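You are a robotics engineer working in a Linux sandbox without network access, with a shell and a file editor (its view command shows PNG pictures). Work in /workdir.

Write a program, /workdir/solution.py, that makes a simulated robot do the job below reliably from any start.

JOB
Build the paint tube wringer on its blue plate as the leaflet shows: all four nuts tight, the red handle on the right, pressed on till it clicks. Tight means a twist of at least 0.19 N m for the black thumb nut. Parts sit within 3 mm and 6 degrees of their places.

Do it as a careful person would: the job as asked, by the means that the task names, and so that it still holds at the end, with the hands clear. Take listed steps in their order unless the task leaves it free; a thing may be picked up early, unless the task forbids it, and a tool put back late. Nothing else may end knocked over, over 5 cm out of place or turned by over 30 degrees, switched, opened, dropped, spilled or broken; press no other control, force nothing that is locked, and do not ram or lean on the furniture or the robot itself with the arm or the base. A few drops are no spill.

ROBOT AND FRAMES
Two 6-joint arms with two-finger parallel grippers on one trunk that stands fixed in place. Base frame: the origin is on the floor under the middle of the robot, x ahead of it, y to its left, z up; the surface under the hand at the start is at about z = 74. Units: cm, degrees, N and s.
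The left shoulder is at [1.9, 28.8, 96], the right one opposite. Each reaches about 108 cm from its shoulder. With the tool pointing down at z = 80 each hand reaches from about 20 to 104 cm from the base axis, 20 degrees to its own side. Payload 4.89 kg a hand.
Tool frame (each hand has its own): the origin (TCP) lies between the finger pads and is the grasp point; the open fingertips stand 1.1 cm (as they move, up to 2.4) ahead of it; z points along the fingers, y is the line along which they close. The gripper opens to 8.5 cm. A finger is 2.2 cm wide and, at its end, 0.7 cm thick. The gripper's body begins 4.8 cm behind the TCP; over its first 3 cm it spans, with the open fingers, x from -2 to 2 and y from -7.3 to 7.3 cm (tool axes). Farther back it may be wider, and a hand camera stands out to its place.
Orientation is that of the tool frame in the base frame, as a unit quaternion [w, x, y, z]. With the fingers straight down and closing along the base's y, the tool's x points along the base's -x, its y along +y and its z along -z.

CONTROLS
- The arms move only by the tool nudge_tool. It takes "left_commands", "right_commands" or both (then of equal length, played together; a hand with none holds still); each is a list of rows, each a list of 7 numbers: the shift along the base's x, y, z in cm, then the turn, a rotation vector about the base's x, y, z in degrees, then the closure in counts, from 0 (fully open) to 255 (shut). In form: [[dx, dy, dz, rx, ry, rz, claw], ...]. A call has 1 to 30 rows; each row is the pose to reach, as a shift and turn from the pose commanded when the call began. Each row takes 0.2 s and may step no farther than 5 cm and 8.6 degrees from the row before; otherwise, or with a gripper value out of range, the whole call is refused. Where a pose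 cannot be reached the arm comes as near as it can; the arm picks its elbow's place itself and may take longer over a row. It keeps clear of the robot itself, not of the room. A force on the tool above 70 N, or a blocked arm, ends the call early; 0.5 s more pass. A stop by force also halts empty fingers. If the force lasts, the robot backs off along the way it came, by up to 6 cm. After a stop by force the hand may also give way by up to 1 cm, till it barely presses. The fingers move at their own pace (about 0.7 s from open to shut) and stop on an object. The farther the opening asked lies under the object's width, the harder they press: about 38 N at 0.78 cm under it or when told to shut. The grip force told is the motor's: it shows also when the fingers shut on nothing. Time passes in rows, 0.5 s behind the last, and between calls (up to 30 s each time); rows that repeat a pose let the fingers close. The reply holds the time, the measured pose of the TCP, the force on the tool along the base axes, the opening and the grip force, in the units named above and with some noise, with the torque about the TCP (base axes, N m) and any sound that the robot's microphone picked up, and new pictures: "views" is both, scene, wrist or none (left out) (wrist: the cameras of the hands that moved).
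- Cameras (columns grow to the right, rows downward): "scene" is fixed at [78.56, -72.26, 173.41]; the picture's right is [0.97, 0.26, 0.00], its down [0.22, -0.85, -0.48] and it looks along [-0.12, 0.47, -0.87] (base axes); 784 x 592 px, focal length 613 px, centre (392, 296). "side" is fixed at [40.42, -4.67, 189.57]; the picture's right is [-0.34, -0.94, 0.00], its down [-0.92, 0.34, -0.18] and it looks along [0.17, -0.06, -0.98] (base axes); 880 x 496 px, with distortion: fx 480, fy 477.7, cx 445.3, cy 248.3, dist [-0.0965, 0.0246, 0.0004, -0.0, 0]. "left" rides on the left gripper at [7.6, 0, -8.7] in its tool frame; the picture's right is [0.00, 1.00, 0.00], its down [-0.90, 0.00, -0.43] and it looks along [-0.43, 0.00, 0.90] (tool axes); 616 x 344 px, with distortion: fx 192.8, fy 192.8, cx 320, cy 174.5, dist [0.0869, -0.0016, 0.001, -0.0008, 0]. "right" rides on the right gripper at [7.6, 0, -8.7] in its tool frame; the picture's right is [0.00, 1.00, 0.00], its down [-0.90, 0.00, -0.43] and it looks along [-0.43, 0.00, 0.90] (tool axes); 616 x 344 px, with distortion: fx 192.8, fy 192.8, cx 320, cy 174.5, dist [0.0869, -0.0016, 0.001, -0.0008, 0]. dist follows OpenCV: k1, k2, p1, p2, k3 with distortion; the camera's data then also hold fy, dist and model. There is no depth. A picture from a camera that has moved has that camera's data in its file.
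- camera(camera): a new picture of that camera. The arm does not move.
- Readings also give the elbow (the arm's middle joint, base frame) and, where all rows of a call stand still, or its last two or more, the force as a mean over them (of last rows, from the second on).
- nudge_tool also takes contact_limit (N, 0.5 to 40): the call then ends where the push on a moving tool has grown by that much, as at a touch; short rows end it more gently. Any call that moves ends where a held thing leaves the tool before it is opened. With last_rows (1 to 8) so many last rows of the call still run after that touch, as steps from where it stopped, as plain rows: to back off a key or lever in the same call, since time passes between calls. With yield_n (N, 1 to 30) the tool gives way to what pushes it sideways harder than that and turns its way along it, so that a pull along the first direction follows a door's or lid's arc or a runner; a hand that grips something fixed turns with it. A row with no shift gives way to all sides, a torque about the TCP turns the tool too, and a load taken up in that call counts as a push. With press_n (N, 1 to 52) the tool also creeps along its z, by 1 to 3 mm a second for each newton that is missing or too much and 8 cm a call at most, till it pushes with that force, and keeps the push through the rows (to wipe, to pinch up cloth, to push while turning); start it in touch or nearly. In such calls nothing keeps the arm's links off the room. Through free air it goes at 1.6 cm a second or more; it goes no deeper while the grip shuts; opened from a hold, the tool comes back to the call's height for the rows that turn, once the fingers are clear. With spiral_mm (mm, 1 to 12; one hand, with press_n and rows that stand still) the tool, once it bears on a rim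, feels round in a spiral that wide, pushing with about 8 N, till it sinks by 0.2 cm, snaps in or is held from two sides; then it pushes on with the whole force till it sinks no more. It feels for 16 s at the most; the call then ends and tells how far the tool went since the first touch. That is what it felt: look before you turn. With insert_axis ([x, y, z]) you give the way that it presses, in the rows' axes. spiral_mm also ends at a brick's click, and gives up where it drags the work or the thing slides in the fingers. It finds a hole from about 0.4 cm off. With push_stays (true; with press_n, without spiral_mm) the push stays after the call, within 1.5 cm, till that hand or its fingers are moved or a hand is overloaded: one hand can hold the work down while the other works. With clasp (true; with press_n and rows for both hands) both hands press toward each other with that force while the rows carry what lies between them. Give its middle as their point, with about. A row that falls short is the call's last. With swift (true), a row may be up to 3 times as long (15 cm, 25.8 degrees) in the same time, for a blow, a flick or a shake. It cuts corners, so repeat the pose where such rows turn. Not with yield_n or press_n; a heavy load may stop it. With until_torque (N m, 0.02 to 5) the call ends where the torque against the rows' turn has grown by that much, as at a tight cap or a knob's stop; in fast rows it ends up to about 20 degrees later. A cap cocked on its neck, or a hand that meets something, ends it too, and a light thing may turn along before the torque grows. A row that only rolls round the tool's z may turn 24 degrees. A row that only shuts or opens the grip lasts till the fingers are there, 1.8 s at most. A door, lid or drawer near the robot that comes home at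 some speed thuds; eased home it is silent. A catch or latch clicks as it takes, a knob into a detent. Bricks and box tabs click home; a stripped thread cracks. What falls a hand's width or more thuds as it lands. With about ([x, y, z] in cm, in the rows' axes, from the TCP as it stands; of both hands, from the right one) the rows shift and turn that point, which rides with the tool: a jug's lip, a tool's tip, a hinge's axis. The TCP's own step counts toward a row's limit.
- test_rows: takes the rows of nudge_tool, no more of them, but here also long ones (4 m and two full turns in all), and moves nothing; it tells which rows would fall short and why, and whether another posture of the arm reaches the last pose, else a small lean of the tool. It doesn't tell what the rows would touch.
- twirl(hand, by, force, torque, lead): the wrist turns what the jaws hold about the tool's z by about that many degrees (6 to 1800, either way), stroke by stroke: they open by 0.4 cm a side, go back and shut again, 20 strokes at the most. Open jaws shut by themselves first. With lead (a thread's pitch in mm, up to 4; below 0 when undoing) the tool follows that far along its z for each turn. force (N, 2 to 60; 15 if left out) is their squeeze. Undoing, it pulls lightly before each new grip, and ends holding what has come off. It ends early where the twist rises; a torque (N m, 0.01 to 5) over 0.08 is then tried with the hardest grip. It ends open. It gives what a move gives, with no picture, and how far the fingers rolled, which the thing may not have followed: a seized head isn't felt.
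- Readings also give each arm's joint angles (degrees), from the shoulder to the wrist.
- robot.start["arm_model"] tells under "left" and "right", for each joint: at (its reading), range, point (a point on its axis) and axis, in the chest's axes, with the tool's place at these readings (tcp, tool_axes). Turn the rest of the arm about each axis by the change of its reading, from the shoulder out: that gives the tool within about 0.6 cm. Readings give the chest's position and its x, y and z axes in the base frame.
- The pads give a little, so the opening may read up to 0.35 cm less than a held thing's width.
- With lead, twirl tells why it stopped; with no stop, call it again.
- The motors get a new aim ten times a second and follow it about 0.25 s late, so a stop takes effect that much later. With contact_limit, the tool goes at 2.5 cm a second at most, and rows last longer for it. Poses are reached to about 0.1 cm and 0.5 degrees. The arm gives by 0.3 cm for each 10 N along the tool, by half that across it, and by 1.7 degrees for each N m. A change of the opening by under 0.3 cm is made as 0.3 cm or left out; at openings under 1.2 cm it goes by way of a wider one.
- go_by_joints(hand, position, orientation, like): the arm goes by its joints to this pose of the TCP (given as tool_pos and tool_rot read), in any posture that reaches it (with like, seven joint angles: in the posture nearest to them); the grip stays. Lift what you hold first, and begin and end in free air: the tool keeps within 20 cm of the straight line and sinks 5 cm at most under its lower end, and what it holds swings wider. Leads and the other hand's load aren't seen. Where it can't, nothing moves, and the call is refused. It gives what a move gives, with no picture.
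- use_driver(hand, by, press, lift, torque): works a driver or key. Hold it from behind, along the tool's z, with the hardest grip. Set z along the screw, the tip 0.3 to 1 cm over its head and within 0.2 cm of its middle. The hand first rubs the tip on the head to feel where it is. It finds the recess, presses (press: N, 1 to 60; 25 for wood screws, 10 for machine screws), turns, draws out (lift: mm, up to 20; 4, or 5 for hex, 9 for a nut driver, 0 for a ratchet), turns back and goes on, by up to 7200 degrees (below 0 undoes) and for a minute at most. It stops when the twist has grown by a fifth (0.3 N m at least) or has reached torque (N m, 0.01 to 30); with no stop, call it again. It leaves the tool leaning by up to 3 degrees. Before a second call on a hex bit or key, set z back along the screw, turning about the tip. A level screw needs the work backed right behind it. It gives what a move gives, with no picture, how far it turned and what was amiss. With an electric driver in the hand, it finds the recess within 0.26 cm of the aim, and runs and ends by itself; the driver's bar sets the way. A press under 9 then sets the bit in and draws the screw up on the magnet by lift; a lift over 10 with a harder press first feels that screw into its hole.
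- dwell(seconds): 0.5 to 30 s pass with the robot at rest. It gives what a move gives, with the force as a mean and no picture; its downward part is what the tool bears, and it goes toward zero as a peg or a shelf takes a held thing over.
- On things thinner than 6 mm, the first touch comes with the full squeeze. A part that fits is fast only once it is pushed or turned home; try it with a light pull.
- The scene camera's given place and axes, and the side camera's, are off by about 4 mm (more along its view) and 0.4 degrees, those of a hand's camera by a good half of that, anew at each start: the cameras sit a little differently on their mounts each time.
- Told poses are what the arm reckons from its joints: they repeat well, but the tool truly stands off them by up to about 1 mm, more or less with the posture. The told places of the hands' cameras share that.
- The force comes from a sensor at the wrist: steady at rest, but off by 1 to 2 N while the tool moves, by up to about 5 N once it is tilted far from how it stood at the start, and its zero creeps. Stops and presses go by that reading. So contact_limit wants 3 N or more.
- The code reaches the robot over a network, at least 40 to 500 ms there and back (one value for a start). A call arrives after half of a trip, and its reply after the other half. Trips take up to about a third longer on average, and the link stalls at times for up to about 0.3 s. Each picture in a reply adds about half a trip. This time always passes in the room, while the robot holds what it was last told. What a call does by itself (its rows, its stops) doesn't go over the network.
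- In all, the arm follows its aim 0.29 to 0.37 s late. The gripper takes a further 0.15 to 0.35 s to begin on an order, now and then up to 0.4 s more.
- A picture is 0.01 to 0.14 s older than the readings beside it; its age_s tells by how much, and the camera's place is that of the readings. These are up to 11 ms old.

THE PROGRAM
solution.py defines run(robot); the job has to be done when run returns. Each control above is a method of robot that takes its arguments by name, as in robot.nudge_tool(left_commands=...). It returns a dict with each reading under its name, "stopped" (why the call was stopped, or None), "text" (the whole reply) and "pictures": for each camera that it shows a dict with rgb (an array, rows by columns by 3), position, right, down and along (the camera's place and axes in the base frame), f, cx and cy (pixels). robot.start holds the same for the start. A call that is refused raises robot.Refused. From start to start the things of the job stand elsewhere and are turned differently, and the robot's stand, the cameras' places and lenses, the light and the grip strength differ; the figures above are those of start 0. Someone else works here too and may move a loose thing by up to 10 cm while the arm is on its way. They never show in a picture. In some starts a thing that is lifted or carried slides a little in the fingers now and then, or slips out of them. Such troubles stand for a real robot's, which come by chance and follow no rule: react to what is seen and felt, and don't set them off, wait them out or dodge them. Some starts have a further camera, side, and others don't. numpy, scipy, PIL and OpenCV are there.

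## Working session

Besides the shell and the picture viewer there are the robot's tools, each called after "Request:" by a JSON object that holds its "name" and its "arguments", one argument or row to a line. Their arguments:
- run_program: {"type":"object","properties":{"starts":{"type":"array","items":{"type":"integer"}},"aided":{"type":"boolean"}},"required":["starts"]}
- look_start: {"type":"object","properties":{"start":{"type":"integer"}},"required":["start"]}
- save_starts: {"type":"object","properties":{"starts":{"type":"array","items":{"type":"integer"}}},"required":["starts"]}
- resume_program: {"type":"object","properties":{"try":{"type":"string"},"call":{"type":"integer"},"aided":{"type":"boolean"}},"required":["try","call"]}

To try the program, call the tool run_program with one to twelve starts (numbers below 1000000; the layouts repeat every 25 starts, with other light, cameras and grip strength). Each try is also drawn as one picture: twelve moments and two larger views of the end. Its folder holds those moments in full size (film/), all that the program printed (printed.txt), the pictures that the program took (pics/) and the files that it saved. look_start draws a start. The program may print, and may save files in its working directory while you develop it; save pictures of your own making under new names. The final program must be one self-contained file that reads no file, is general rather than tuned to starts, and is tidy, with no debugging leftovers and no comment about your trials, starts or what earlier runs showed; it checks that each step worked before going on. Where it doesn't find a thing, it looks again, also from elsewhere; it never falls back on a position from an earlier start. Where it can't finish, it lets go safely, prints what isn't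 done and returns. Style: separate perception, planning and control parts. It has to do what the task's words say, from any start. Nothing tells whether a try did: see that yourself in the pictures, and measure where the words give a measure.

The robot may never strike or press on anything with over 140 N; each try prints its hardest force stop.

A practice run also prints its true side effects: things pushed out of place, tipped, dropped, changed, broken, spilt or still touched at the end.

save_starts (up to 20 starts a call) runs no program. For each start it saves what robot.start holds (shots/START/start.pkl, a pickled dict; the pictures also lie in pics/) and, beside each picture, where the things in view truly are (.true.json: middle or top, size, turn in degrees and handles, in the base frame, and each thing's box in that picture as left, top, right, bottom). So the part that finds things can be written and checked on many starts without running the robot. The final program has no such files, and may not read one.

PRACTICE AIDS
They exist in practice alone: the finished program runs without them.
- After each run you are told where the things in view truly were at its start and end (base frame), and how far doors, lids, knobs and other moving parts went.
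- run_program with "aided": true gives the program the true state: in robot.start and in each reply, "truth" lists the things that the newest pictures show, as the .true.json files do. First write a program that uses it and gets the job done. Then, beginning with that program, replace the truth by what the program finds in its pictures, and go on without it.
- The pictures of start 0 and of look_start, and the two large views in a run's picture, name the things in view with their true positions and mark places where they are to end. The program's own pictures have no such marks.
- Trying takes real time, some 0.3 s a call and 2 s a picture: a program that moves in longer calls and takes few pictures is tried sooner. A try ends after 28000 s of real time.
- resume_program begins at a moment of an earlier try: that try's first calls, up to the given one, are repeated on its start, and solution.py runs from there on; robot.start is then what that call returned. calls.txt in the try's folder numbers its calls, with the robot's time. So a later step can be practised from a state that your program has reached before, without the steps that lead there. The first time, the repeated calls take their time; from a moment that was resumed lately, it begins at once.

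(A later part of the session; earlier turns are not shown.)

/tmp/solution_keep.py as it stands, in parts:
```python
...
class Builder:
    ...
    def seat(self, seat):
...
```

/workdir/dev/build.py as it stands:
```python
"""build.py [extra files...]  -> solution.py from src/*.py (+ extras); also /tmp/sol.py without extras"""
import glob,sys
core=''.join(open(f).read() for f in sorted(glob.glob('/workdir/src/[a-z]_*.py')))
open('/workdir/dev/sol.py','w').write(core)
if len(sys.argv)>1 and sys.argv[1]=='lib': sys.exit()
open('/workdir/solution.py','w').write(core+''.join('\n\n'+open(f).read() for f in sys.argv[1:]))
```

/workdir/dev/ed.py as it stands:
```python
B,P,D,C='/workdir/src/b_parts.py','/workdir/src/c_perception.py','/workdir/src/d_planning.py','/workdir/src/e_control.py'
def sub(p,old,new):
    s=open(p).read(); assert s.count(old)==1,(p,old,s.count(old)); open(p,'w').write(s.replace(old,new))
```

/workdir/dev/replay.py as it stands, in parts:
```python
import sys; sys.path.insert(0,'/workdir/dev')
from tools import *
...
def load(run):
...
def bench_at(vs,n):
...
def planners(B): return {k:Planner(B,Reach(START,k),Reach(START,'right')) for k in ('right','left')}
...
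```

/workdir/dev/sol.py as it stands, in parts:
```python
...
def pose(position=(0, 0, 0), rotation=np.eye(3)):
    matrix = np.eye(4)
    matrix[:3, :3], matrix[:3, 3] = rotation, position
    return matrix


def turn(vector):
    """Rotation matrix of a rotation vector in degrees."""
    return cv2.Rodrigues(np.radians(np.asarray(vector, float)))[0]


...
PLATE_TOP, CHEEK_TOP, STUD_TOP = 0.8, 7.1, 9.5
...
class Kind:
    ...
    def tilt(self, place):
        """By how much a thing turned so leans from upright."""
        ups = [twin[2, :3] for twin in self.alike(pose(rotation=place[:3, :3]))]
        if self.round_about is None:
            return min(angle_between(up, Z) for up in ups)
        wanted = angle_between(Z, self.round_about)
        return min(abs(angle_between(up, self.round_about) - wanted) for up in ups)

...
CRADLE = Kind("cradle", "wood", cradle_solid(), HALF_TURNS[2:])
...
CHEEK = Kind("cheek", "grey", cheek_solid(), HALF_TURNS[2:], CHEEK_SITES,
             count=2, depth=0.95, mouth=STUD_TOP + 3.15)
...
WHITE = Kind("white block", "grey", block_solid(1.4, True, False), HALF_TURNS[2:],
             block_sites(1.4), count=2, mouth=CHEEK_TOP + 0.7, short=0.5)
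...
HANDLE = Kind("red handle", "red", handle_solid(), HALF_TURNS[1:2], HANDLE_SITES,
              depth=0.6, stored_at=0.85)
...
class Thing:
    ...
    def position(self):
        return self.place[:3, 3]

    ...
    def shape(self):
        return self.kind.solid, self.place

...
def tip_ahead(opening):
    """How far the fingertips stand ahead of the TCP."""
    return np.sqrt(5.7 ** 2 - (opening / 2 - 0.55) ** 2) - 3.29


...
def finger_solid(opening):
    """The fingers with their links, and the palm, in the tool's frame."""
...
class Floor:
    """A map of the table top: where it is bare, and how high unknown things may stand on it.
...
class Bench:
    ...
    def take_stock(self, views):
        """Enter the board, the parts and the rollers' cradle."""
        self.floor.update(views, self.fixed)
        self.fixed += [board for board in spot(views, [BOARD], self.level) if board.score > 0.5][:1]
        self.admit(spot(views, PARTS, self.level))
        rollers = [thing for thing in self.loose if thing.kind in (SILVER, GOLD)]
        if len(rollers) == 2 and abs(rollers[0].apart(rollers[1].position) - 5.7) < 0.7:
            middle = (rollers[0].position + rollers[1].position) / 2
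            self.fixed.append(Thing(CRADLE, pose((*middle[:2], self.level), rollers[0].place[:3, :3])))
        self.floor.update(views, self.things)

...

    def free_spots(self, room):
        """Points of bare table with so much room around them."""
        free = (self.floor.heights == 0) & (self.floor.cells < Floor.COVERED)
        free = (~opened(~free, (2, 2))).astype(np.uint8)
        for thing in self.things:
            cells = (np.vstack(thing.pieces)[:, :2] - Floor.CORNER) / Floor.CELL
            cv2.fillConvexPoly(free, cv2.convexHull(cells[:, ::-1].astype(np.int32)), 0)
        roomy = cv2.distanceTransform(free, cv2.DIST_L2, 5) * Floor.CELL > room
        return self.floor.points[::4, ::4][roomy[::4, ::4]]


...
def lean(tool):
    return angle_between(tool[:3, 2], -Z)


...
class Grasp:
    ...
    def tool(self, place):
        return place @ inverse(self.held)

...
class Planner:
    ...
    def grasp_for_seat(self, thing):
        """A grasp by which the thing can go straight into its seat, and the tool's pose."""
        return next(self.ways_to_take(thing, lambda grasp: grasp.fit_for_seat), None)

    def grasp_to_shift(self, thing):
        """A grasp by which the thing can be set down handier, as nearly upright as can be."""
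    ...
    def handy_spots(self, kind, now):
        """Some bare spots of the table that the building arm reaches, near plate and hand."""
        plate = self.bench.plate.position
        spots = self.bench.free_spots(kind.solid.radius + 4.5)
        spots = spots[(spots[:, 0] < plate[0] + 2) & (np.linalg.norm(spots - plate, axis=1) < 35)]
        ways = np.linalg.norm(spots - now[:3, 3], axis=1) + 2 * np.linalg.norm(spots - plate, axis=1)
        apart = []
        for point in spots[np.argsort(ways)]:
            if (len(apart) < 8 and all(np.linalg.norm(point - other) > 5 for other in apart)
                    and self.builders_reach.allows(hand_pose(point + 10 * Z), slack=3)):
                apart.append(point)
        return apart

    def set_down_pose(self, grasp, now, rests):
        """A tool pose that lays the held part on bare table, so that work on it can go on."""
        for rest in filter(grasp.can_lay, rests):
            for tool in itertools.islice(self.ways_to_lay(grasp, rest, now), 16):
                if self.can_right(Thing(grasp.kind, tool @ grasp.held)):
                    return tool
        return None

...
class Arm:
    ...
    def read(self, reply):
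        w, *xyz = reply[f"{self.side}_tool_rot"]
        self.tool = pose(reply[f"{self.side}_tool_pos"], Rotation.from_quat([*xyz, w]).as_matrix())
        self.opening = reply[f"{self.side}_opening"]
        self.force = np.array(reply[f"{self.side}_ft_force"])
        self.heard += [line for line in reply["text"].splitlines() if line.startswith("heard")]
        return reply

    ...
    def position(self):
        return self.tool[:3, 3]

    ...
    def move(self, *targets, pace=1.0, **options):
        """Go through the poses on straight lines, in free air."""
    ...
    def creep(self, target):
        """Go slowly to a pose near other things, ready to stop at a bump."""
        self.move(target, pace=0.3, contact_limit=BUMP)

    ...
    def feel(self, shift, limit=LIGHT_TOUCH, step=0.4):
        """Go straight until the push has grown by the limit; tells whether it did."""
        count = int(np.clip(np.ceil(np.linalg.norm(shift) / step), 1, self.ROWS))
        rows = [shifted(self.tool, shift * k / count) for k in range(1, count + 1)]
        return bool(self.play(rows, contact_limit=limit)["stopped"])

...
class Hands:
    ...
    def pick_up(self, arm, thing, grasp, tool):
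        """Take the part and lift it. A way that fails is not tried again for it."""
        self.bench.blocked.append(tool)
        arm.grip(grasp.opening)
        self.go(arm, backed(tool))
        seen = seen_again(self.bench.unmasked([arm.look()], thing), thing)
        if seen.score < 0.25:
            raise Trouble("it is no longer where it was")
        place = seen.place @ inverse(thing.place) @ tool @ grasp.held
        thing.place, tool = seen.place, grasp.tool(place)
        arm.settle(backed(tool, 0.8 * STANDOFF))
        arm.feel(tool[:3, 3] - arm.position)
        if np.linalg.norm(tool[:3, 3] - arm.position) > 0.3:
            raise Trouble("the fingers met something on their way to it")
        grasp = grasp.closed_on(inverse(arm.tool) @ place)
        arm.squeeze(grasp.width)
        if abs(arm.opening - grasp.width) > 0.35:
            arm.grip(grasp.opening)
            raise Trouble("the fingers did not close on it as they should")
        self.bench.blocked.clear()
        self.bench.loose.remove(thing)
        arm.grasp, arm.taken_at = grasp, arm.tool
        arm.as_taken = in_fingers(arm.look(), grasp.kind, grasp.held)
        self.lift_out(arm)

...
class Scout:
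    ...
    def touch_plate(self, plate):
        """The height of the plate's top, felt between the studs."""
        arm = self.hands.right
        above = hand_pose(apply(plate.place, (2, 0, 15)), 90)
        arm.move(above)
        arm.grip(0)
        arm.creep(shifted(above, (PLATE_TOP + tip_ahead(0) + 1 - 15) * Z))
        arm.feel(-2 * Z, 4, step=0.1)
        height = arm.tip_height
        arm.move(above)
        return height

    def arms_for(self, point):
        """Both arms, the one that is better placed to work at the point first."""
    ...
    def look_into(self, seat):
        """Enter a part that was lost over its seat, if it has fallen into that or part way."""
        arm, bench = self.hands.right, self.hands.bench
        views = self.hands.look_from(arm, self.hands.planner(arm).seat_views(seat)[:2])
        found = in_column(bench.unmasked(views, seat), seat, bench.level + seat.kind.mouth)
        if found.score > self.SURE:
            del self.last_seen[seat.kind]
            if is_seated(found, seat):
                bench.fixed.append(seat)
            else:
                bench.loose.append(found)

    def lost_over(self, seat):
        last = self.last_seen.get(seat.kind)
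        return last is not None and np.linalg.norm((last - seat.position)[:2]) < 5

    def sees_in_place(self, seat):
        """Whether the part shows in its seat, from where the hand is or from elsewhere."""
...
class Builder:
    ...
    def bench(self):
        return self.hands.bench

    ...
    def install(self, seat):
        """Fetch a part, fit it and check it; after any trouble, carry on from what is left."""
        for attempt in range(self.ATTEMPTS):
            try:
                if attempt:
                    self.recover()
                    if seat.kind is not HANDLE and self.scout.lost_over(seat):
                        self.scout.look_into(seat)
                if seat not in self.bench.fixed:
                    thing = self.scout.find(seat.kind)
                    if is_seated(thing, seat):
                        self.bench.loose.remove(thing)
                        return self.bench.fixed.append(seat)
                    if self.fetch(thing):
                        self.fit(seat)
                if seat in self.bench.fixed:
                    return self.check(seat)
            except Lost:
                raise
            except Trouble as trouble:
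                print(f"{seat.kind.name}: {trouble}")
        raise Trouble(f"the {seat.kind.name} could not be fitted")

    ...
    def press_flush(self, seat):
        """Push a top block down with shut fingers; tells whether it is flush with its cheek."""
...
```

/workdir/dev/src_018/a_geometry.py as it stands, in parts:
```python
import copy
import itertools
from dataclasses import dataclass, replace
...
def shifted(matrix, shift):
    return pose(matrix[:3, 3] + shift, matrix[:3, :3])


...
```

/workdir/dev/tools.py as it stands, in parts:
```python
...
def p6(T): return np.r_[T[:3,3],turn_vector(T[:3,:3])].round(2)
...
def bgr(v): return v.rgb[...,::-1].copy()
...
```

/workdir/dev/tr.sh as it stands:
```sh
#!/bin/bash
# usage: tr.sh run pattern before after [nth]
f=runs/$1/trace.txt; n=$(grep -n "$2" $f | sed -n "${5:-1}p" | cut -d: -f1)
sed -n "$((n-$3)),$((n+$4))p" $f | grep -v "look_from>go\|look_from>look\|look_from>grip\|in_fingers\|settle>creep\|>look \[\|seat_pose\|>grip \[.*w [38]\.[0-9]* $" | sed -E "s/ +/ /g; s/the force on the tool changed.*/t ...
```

View /workdir/v/fl104.png

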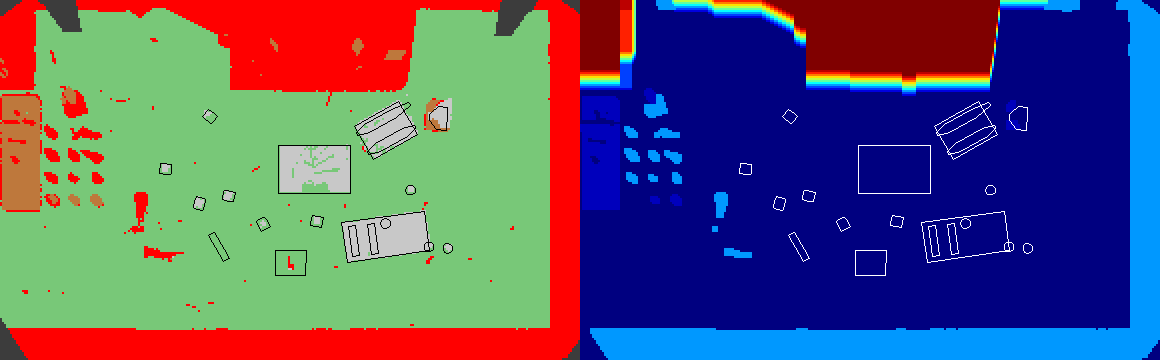

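```bash
cd /workdir && cat > /tmp/e5.py <<'E'
import sys; sys.path.insert(0,'/workdir/dev')
from ed import *
sub(P,'''    def free_spots(self, room):
        """Points of bare table with so much room around them."""
''','''    def free_spots(self):
        """A grid of points on the table, and how much bare room there is around each."""
''')
sub(P,'''        roomy = cv2.distanceTransform(free, cv2.DIST_L2, 5) * Floor.CELL > room
        return self.floor.points[::4, ::4][roomy[::4, ::4]]
''','''        room = cv2.distanceTransform(free, cv2.DIST_L2, 5) * Floor.CELL
        return self.floor.points[::4, ::4].reshape(-1, 3), room[::4, ::4].ravel()
''')
sub(D,'''        """Some bare spots of the table that the building arm reaches, near plate and hand."""
        plate = self.bench.plate.position
        spots = self.bench.free_spots(kind.solid.radius + 4.5)
        spots = spots[(spots[:, 0] < plate[0] + 2) & (np.linalg.norm(spots - plate, axis=1) < 35)]
        ways = np.linalg.norm(spots - now[:3, 3], axis=1) + 2 * np.linalg.norm(spots - plate, axis=1)
        apart = []
        for point in spots[np.argsort(ways)]:
''','''        """Some bare spots that the building arm reaches: roomy ones near plate and hand first."""
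        plate = self.bench.plate.position
        spots, room = self.bench.free_spots()
        to_plate, to_hand = (np.linalg.norm(spots - point, axis=1) for point in (plate, now[:3, 3]))
        spare = room - kind.solid.radius
        usable = (spare > 1.5) & (spots[:, 0] < plate[0] + 2) & (to_plate < 40)
        costs = to_hand + 2 * to_plate + 40 * np.maximum(4.5 - spare, 0)
        apart = []
        for point in spots[usable][np.argsort(costs[usable])]:
''')
E
python /tmp/e5.py && python dev/build.py lib && cat > /tmp/t6.py <<'E'
import sys; sys.path.insert(0,'/workdir/dev')
from replay import *
def chain(B,x):
    PL=planners(B); kind=x.kind; t0=time.time(); print(p6(x.place),'tilt',kind.tilt(x.place))
    for i in range(4):
        g=PL['right'].grasp_for_seat(x)
        if g: print('  seat',p6(g[0].held),'lean',lean(g[1])); break
        g=PL['right'].grasp_to_shift(x)
        if not g: print('  NONE'); break
        B.loose.remove(x); T=PL['right'].set_down_pose(g[0],g[1],kind.lays); x=Thing(kind,T@g[0].held); B.loose.append(x)
        print('  shift w',g[0].width,p6(g[0].held),'lean %.0f -> %.0f'%(lean(g[1]),lean(T)),p6(x.place),'tilt %.0f'%kind.tilt(x.place))
    print('  t',time.time()-t0)
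vs=load('019_start104'); B=bench_at(vs,vs[-1].n)
x=min([t for t in B.loose if t.kind is CHEEK],key=lambda t:t.position[2]); print(planners(B)['right'].handy_spots(CHEEK,x.place)); chain(B,x)
E
OMP_NUM_THREADS=1 timeout 300 python -u /tmp/t6.py; dev/tr.sh 019_start109 "no clear way" 14 14 1 200; dev/tr.sh 019_start103 "did not close" 16 6 1 200
```

```text
[array([ 77.   , -55.   ,  73.993]), array([ 51.   , -25.   ,  73.993]), array([ 83.   , -55.   ,  73.993]), array([51.   , -1.   , 73.993]), array([ 51.   , -31.   ,  73.993]), array([ 53.   , -45.   ,  73.993]), array([83.   , -3.   , 73.993]), array([ 51.   , -37.   ,  73.993])]
[ 59.04 -12.97  74.79  69.46  69.01  69.01] tilt 89.99999999414214
  shift w 7.6 [   1.03    0.      3.07  104.09 -104.09  -37.89] lean 50 -> 40 [ 59.   -13.    77.14   0.     0.   -90.  ] tilt 0
  seat [   0.      0.      2.04  127.28 -127.28    0.  ] lean 0.00011459347208369784
  t 0.8528997898101807
#851 2483s r fetch>pick_up>go [ 70.47 -18.71 88.08] ln10 F [0.9 1. 0.5] w 3.65 
#852 2487s r fetch>pick_up>go [ 70.38 -18.68 81.65] ln10 F [1.1 0.8 0. ] w 3.65 
 = seen_again thumb nut [ 71.32 -17.13 75.57 0. -0. 27.43] tilt0 sc0.57 ev0 TRUE-[-0.02 -0.07 -0.17] tilt 0
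#857 2494s r fetch>pick_up>feel [ 70.83 -18.12 77.81] ln10 F [0.5 0.7 0.7] w 3.65 
#858 2496s r fetch>pick_up>squeeze>grip [ 70.83 -18.12 77.83] ln10 F [0.5 0.7 1. ] w 2.45 
#860 2499s r fetch>pick_up>lift_out [ 70.82 -18.13 79.85] ln10 F [ 0.8 0.6 -0.5] w 2.45 
 = set_down_pose [ 58.45 -11.95 76.9 -85.48 148.05 7.67]
 ! TROUBLE there is no clear way for the arm
#861 2501s r recover>lift_out [ 70.78 -18.12 81.83] ln10 F [ 0.7 1.2 -0.8] w 2.45 
 = set_down_pose [ 58.45 -11.95 76.9 -85.48 148.05 7.67]
#862 2504s r recover>set_down>go [ 58.48 -11.97 89.09] ln10 F [ 1.2 1.6 -0.2] w 2.45 
#863 2508s r recover>set_down>go [ 58.39 -11.99 79.88] ln10 F [0. 0.4 0.5] w 2.45 
#865 2513s r recover>set_down>lower_and_leave>feel [ 58.41 -11.96 77.02] ln10 F [1.4 1. 1.2] w 2.45 ['stopped in row 14 (right hand): touch
#867 2516s r recover>set_down>lower_and_leave>withdraw [ 58.18 -12.26 79. ] ln10 F [1. 0.9 0.1] w 3.25 
 = locate thumb nut [ 58.99 -11. 74.72 -0. 0. 12.44] tilt0 sc0.86 ev92 TRUE-[-0.09 -0.1 -0.12] tilt 0
 = locate red handle [ 81.9 -33.33 74.92 -4.64 -10.64 -19.73] tilt12 sc0.82 ev255
 = grasp_for_seat None
 = set_down_pose [ 66.64 -23.62 76.92 87.81 -152.1 3.83]
 = grasp_to_shift [Grasp([ -0.9 0. 2.03 -124.72 124.72 -5.45] w5.8 o7.0 seat0), [ 81.61 -33.89 77.05 100.08 -143.2 9.54]]
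#1180 3723s r fetch>pick_up>grip [ 81.87 -33.41 83.03] ln0 F [0.1 0.1 0.2] w 6.98 
#1181 3726s r fetch>pick_up>go [ 81.67 -33.35 82.99] ln8 F [ 0.5 -0.2 0.8] w 6.98 
#1182 3728s r fetch>pick_up>go [ 81.7 -33.37 81.03] ln8 F [-0.2 0.3 1.2] w 6.98 
 = seen_again red handle [ 81.94 -33.35 74.92 -4.63 -10.65 -19.64] tilt12 sc0.71 ev0
#1187 3735s r fetch>pick_up>feel [ 81.72 -33.96 76.94] ln8 F [ 0. -0.1 0.8] w 6.98 
#1188 3737s r fetch>pick_up>squeeze>grip [ 81.76 -33.97 77.21] ln8 F [ 1.3 -1. 5.8] w 4.79 
#1189 3738s r fetch>pick_up>grip [ 81.66 -33.89 76.99] ln9 F [ 0.3 -0.7 0.5] w 7.06 
 ! TROUBLE the fingers did not close on it as they should
#1190 3739s r recover>withdraw [ 81.67 -33.55 79.47] ln9 F [ 0.1 -0.5 0.7] w 7.06 
```

```bash
cd /workdir && ls runs/019_start108 runs/019_start108/film | head -40; cat > /tmp/leaf.py <<'E'
import sys; sys.path.insert(0,'/workdir/dev')
from replay import *
ims=[]
for run in ['014_start84','014_start85','014_start86','014_start88','014_start90','014_start92','019_start103','019_start108']:
    vs=load(run); first=[u for u in vs if u.bench][0]; plate=first.bench[0][0][1]
    T=pose(plate[:3,3]+(19,0,0))@pose(rotation=turn(26*Y)@np.column_stack([-Y,Z,-X]))@pose((0,15,0))
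    c=[u for u in vs if 'survey' in u.tag and u.side=='right' and u.tool[0,3]>78]
    v=min(c,key=lambda u:abs(u.tool[1,3]-plate[1,3]))
    ims.append(cv2.resize(bgr(v),None,fx=1,fy=1))
cv2.imwrite('/workdir/v/leafs.png',np.vstack([np.hstack(ims[i:i+2]) for i in range(0,8,2)]))
E
OMP_NUM_THREADS=1 timeout 300 python -u /tmp/leaf.py
```

```text
runs/019_start108:
calls.txt
film
film.png
pics
printed.txt
solution.py
trace.txt
views.pkl

runs/019_start108/film:
00_0s.png
01_51s.png
02_141s.png
03_231s.png
04_359s.png
05_553s.png
06_848s.png
07_1065s.png
08_1313s.png
09_1665s.png
10_2142s.png
11_2586s.png
```

View /workdir/runs/019_start108/film.png

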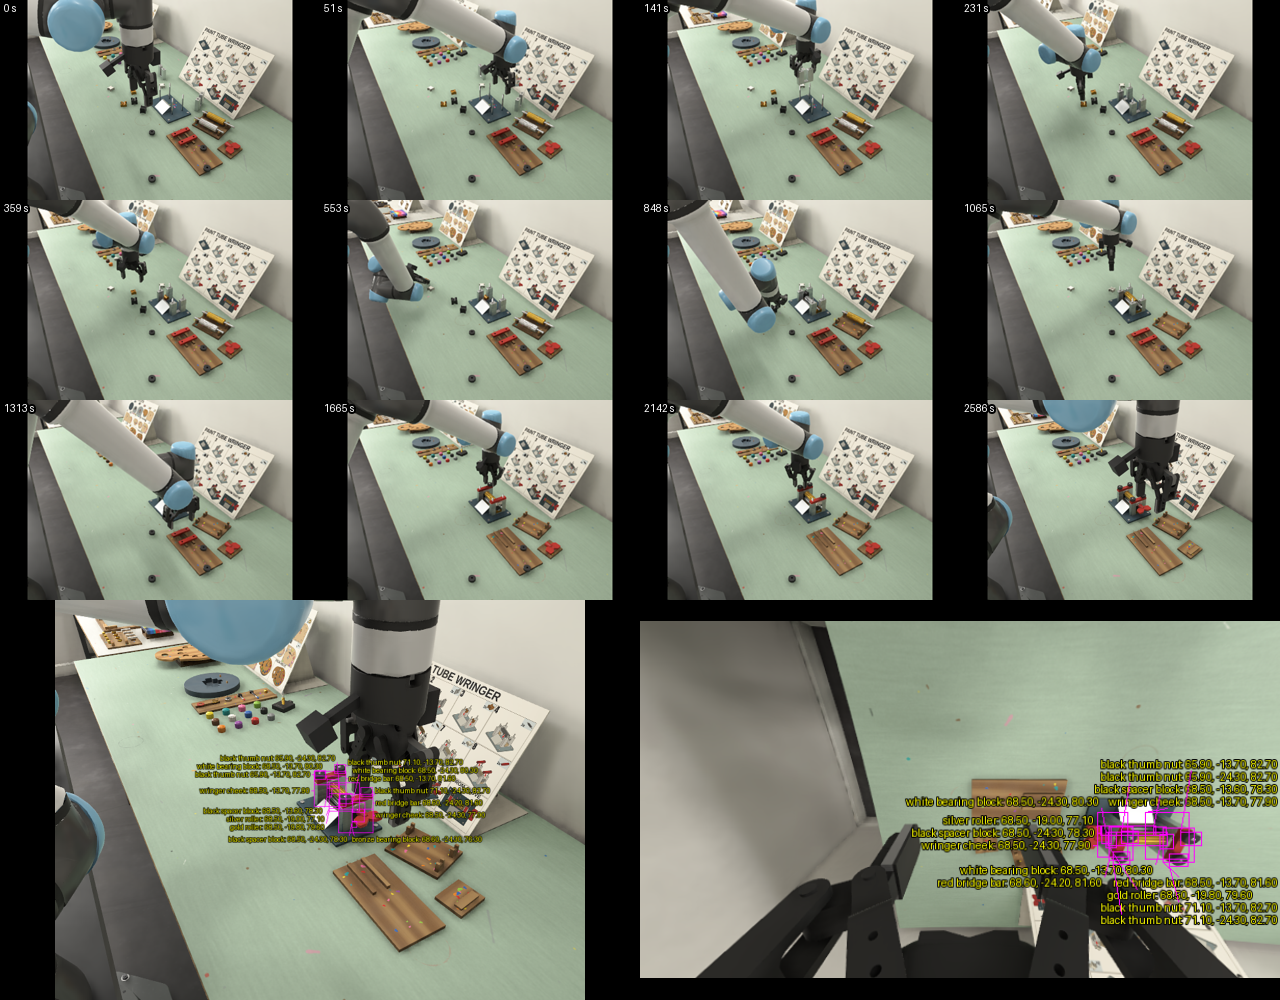

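View /workdir/v/leafs.png

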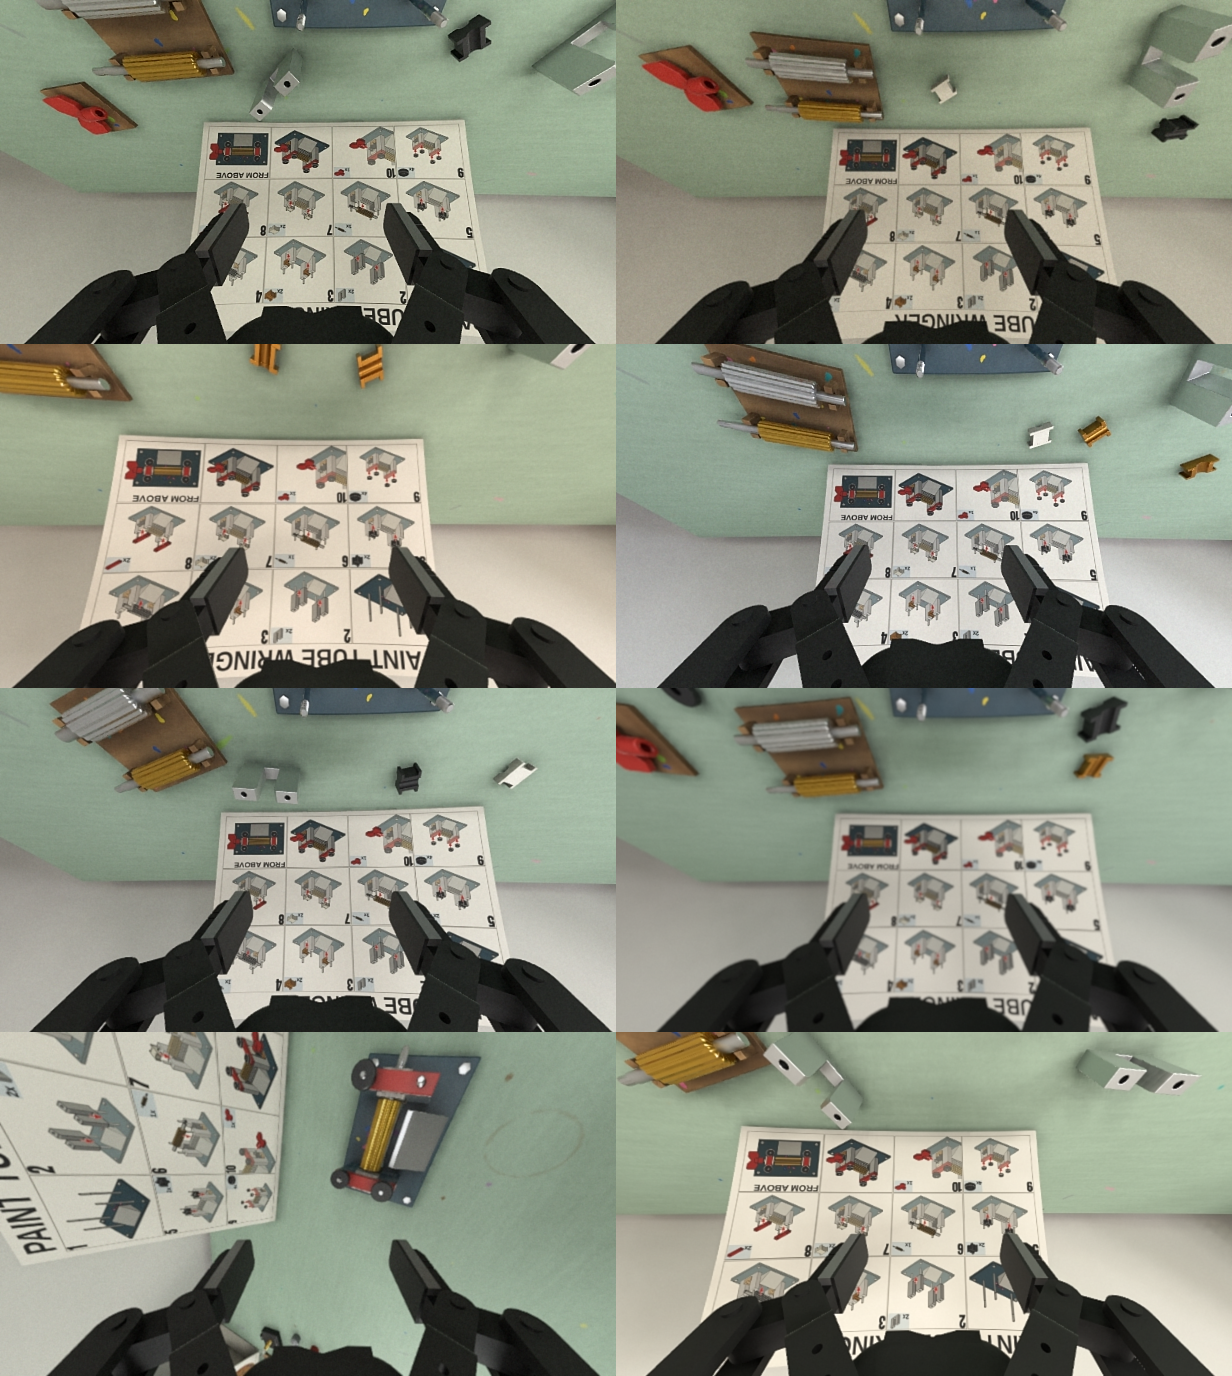

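```bash
cd /workdir && python -c "
import cv2
im=cv2.imread('runs/019_start108/film/11_2586s.png'); print(im.shape)
a=cv2.resize(im[150:400,330:760],None,fx=2.5,fy=2.5,interpolation=cv2.INTER_CUBIC)
im=cv2.imread('runs/019_start108/film/10_2142s.png')
b=cv2.resize(im[70:320,430:784],None,fx=2.5,fy=2.5,interpolation=cv2.INTER_CUBIC)
import numpy as np
b=cv2.copyMakeBorder(b,0,0,0,a.shape[1]-b.shape[1],cv2.BORDER_CONSTANT)
cv2.imwrite('v/end108.png',np.vstack([a,b]))"
```

```text
(400, 640, 3)
```

View /workdir/v/end108.png

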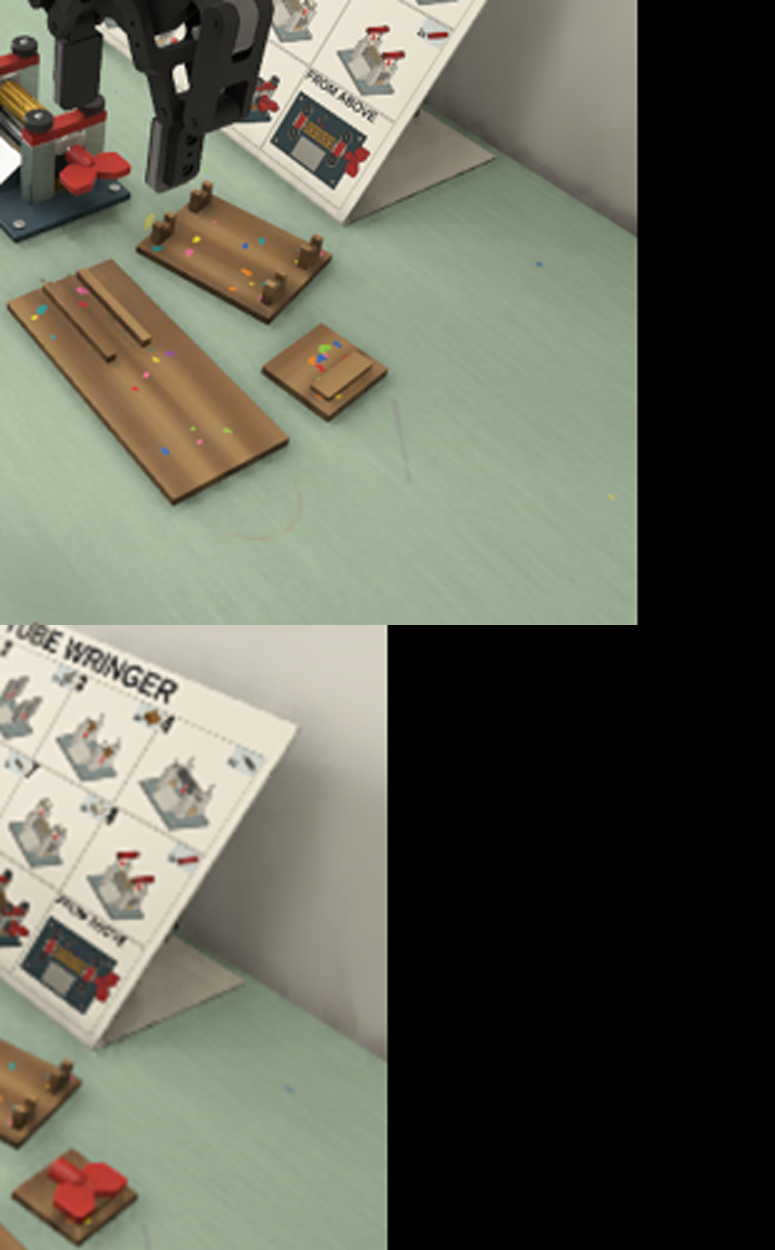

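```bash
cd /workdir && cat dev/build.py && cat > dev/lint.py <<'E'
import ast,re,collections
src=open('/workdir/dev/sol.py').read(); tree=ast.parse(src)
uses=collections.Counter()
for n in ast.walk(tree):
    if isinstance(n,ast.Name) and isinstance(n.ctx,ast.Load): uses[n.id]+=1
    if isinstance(n,ast.Attribute) and isinstance(n.ctx,ast.Load): uses[n.attr]+=1
defs=set()
for n in ast.walk(tree):
    if isinstance(n,(ast.FunctionDef,ast.ClassDef)): defs.add(n.name)
    if isinstance(n,ast.Name) and isinstance(n.ctx,ast.Store): defs.add(n.id)
    if isinstance(n,ast.Attribute) and isinstance(n.ctx,ast.Store): defs.add(n.attr)
    if isinstance(n,ast.alias): defs.add(n.asname or n.name)
print('unused:',sorted(d for d in defs if not uses[d] and not d.startswith('__') and d!='_'))
for f in ast.walk(tree):
    if isinstance(f,ast.FunctionDef):
        loads={n.id for n in ast.walk(f) if isinstance(n,ast.Name) and isinstance(n.ctx,ast.Load)}
        names={n.id for n in ast.walk(f) if isinstance(n,ast.Name) and isinstance(n.ctx,ast.Store)}|{a.arg for a in f.args.args}
        un=[x for x in names-loads if x not in('_','self')]
        if un: print('local',f.name,un)
import builtins
known=defs|set(dir(builtins))|{a.arg for f in ast.walk(tree) if isinstance(f,(ast.FunctionDef,ast.Lambda)) for a in f.args.args+[x for x in (f.args.vararg,f.args.kwarg) if x]}|{h.name for h in ast.walk(tree) if isinstance(h,ast.ExceptHandler)}
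print('undefined:',{n.id for n in ast.walk(tree) if isinstance(n,ast.Name) and n.id not in known})
for i,l in enumerate(src.split('\n')):
    if len(l)>100: print(i+1,len(l),l.strip()[:110])
print(len(src.split('\n')),'lines')
E
python dev/build.py lib; python dev/lint.py
```

```text
"""build.py [extra files...]  -> solution.py from src/*.py (+ extras); also /tmp/sol.py without extras"""
import glob,sys
core=''.join(open(f).read() for f in sorted(glob.glob('/workdir/src/[a-z]_*.py')))
open('/workdir/dev/sol.py','w').write(core)
if len(sys.argv)>1 and sys.argv[1]=='lib': sys.exit()
open('/workdir/solution.py','w').write(core+''.join('\n\n'+open(f).read() for f in sys.argv[1:]))
unused: ['run']
undefined: {'slack'}
1042 104 kept = (seen == self.UNSEEN) | (seen == self.COVERED) & (self.large | (self.cells == self.BARE))
1102 103 self.fixed.append(Thing(CRADLE, pose((*middle[:2], self.level), rollers[0].place[:3, :3])))
1151 102 if np.linalg.norm(np.clip(thing.position, low, high) - thing.position) < other.radius:
1301 102 for deeper, gap in itertools.product(np.linspace(self.spare, 0, 1 + round(self.spare / 0.15)),
1311 101 fingers = [finger_solid(round(opening, 1)).corners for opening in (self.width, self.opening)]
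1340 101 most, least = (kind.depth, kind.depth - 0.3) if straight else (0.75, kind.shallowest)
1388 103 for front, lift in itertools.product((np.inf, self.bench.plate.position[0]), (0, 2, 4, 7, 11)):
1407 101 """The nearest pose from which a held part can be lifted straight up; None if it's caught."""
2028 101 if (seat.kind is WHITE and not self.press_flush(seat)) or not self.scout.sees_in_place(seat):
2072 102 """Run the nut down until it meets the torque twice over; take it off if it binds or spins."""
2152 lines
```

```bash
cd /workdir && cat > /tmp/e6.py <<'E'
import sys; sys.path.insert(0,'/workdir/dev')
from ed import *
A='/workdir/src/a_geometry.py'
sub(A,'import copy\n','''"""Builds the paint tube wringer on its blue plate, in the order of its leaflet.

The hands' cameras survey the table, are calibrated on the plate and measure each part by fitting
its model to their pictures. The right hand fits the parts by touch. A part that lies awkwardly is
first laid down handier, one that is moved or slips is looked for again, and each step is checked
before the next begins.

Sections: geometry, the parts, perception, planning, control.
"""

import copy
''')
sub(P,'''        kept = (seen == self.UNSEEN) | (seen == self.COVERED) & (self.large | (self.cells == self.BARE))
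        self.cells = np.where(kept, self.cells, seen)
''','''        settled = self.large | (self.cells == self.BARE)
        kept = (seen == self.UNSEEN) | (seen == self.COVERED) & settled
        self.cells = np.where(kept, self.cells, seen)
''')
sub(P,'''            middle = (rollers[0].position + rollers[1].position) / 2
            self.fixed.append(Thing(CRADLE, pose((*middle[:2], self.level), rollers[0].place[:3, :3])))
''','''            x, y, _ = (rollers[0].position + rollers[1].position) / 2
            self.fixed.append(Thing(CRADLE, pose((x, y, self.level), rollers[0].place[:3, :3])))
''')
sub(P,'''                if np.linalg.norm(np.clip(thing.position, low, high) - thing.position) < other.radius:
''','''                if thing.apart(np.clip(thing.position, low, high)) < other.radius:
''')
sub(D,'''        for deeper, gap in itertools.product(np.linspace(self.spare, 0, 1 + round(self.spare / 0.15)),
                                             (1.2, self.gap)):
''','''        depths = np.linspace(self.spare, 0, 1 + round(self.spare / 0.15))
        for deeper, gap in itertools.product(depths, (1.2, self.gap)):
''')
sub(D,'''        fingers = [finger_solid(round(opening, 1)).corners for opening in (self.width, self.opening)]
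''','''        fingers = [finger_solid(round(width, 1)).corners for width in (self.width, self.opening)]
''')
sub(D,'''                most, least = (kind.depth, kind.depth - 0.3) if straight else (0.75, kind.shallowest)
                axes = np.column_stack([np.cross(closing, pointing), closing, pointing])
                least = max(least, 0.2) if aside else least
''','''                most = kind.depth if straight else 0.75
                least = most - 0.3 if straight else 0.2 if aside else kind.shallowest
                axes = np.column_stack([np.cross(closing, pointing), closing, pointing])
''')
sub(D,'''        for front, lift in itertools.product((np.inf, self.bench.plate.position[0]), (0, 2, 4, 7, 11)):
''','''        fronts = np.inf, self.bench.plate.position[0]  # the second keeps off the leaflet
        for front, lift in itertools.product(fronts, (0, 2, 4, 7, 11)):
''')
sub(D,'''"""The nearest pose from which a held part can be lifted straight up; None if it's caught."""''','''"""The nearest pose from which a held part can be lifted straight up, if there is one."""''')
sub(C,'''        if (seat.kind is WHITE and not self.press_flush(seat)) or not self.scout.sees_in_place(seat):
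''','''        flush = seat.kind is not WHITE or self.press_flush(seat)
        if not (flush and self.scout.sees_in_place(seat)):
''')
sub(C,'''"""Run the nut down until it meets the torque twice over; take it off if it binds or spins."""''','''"""Run the nut down till it meets the torque twice; take it off if it binds or spins."""''')
sub(C,'''        arm.creep(shifted(above, (PLATE_TOP + tip_ahead(0) + 1 - 15) * Z))
        arm.feel(-2 * Z, 4, step=0.1)
        height = arm.tip_height
        arm.move(above)
        return height
''','''        try:
            arm.creep(shifted(above, (PLATE_TOP + tip_ahead(0) + 1 - 15) * Z))
            arm.feel(-2 * Z, 4, step=0.1)
            return arm.tip_height
        finally:
            arm.move(above)
''')
sub(C,'''        """Enter a part that was lost over its seat, if it has fallen into that or part way."""
        arm, bench = self.hands.right, self.hands.bench
''','''        """If a part was lost over its seat, see whether it has fallen into that or part way."""
        arm, bench, last = self.hands.right, self.hands.bench, self.last_seen.get(seat.kind)
        if last is None or seat.kind is HANDLE or np.linalg.norm((last - seat.position)[:2]) > 5:
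            return
''')
sub(C,'''    def lost_over(self, seat):
        last = self.last_seen.get(seat.kind)
        return last is not None and np.linalg.norm((last - seat.position)[:2]) < 5

''','')
sub(C,'''                    if seat.kind is not HANDLE and self.scout.lost_over(seat):
                        self.scout.look_into(seat)
''','''                    self.scout.look_into(seat)
''')
sub(C,'''                        self.bench.loose.remove(thing)
                        return self.bench.fixed.append(seat)
''','''                        self.bench.loose.remove(thing)
                        self.bench.fixed.append(seat)
                        return
''')
E
python /tmp/e6.py && python dev/build.py lib && python dev/lint.py && OMP_NUM_THREADS=1 timeout 300 python -u /tmp/t6.py | tail -3 && python dev/build.py dev/log.py dev/sab.py
```

```text
unused: ['run']
undefined: {'slack'}
2164 lines
  shift w 7.6 [   1.03    0.      3.07  104.09 -104.09  -37.89] lean 50 -> 40 [ 59.   -13.    77.14   0.     0.   -90.  ] tilt 0
  seat [   0.      0.      2.04  127.28 -127.28    0.  ] lean 0.00011459347208369784
  t 0.8624467849731445
```

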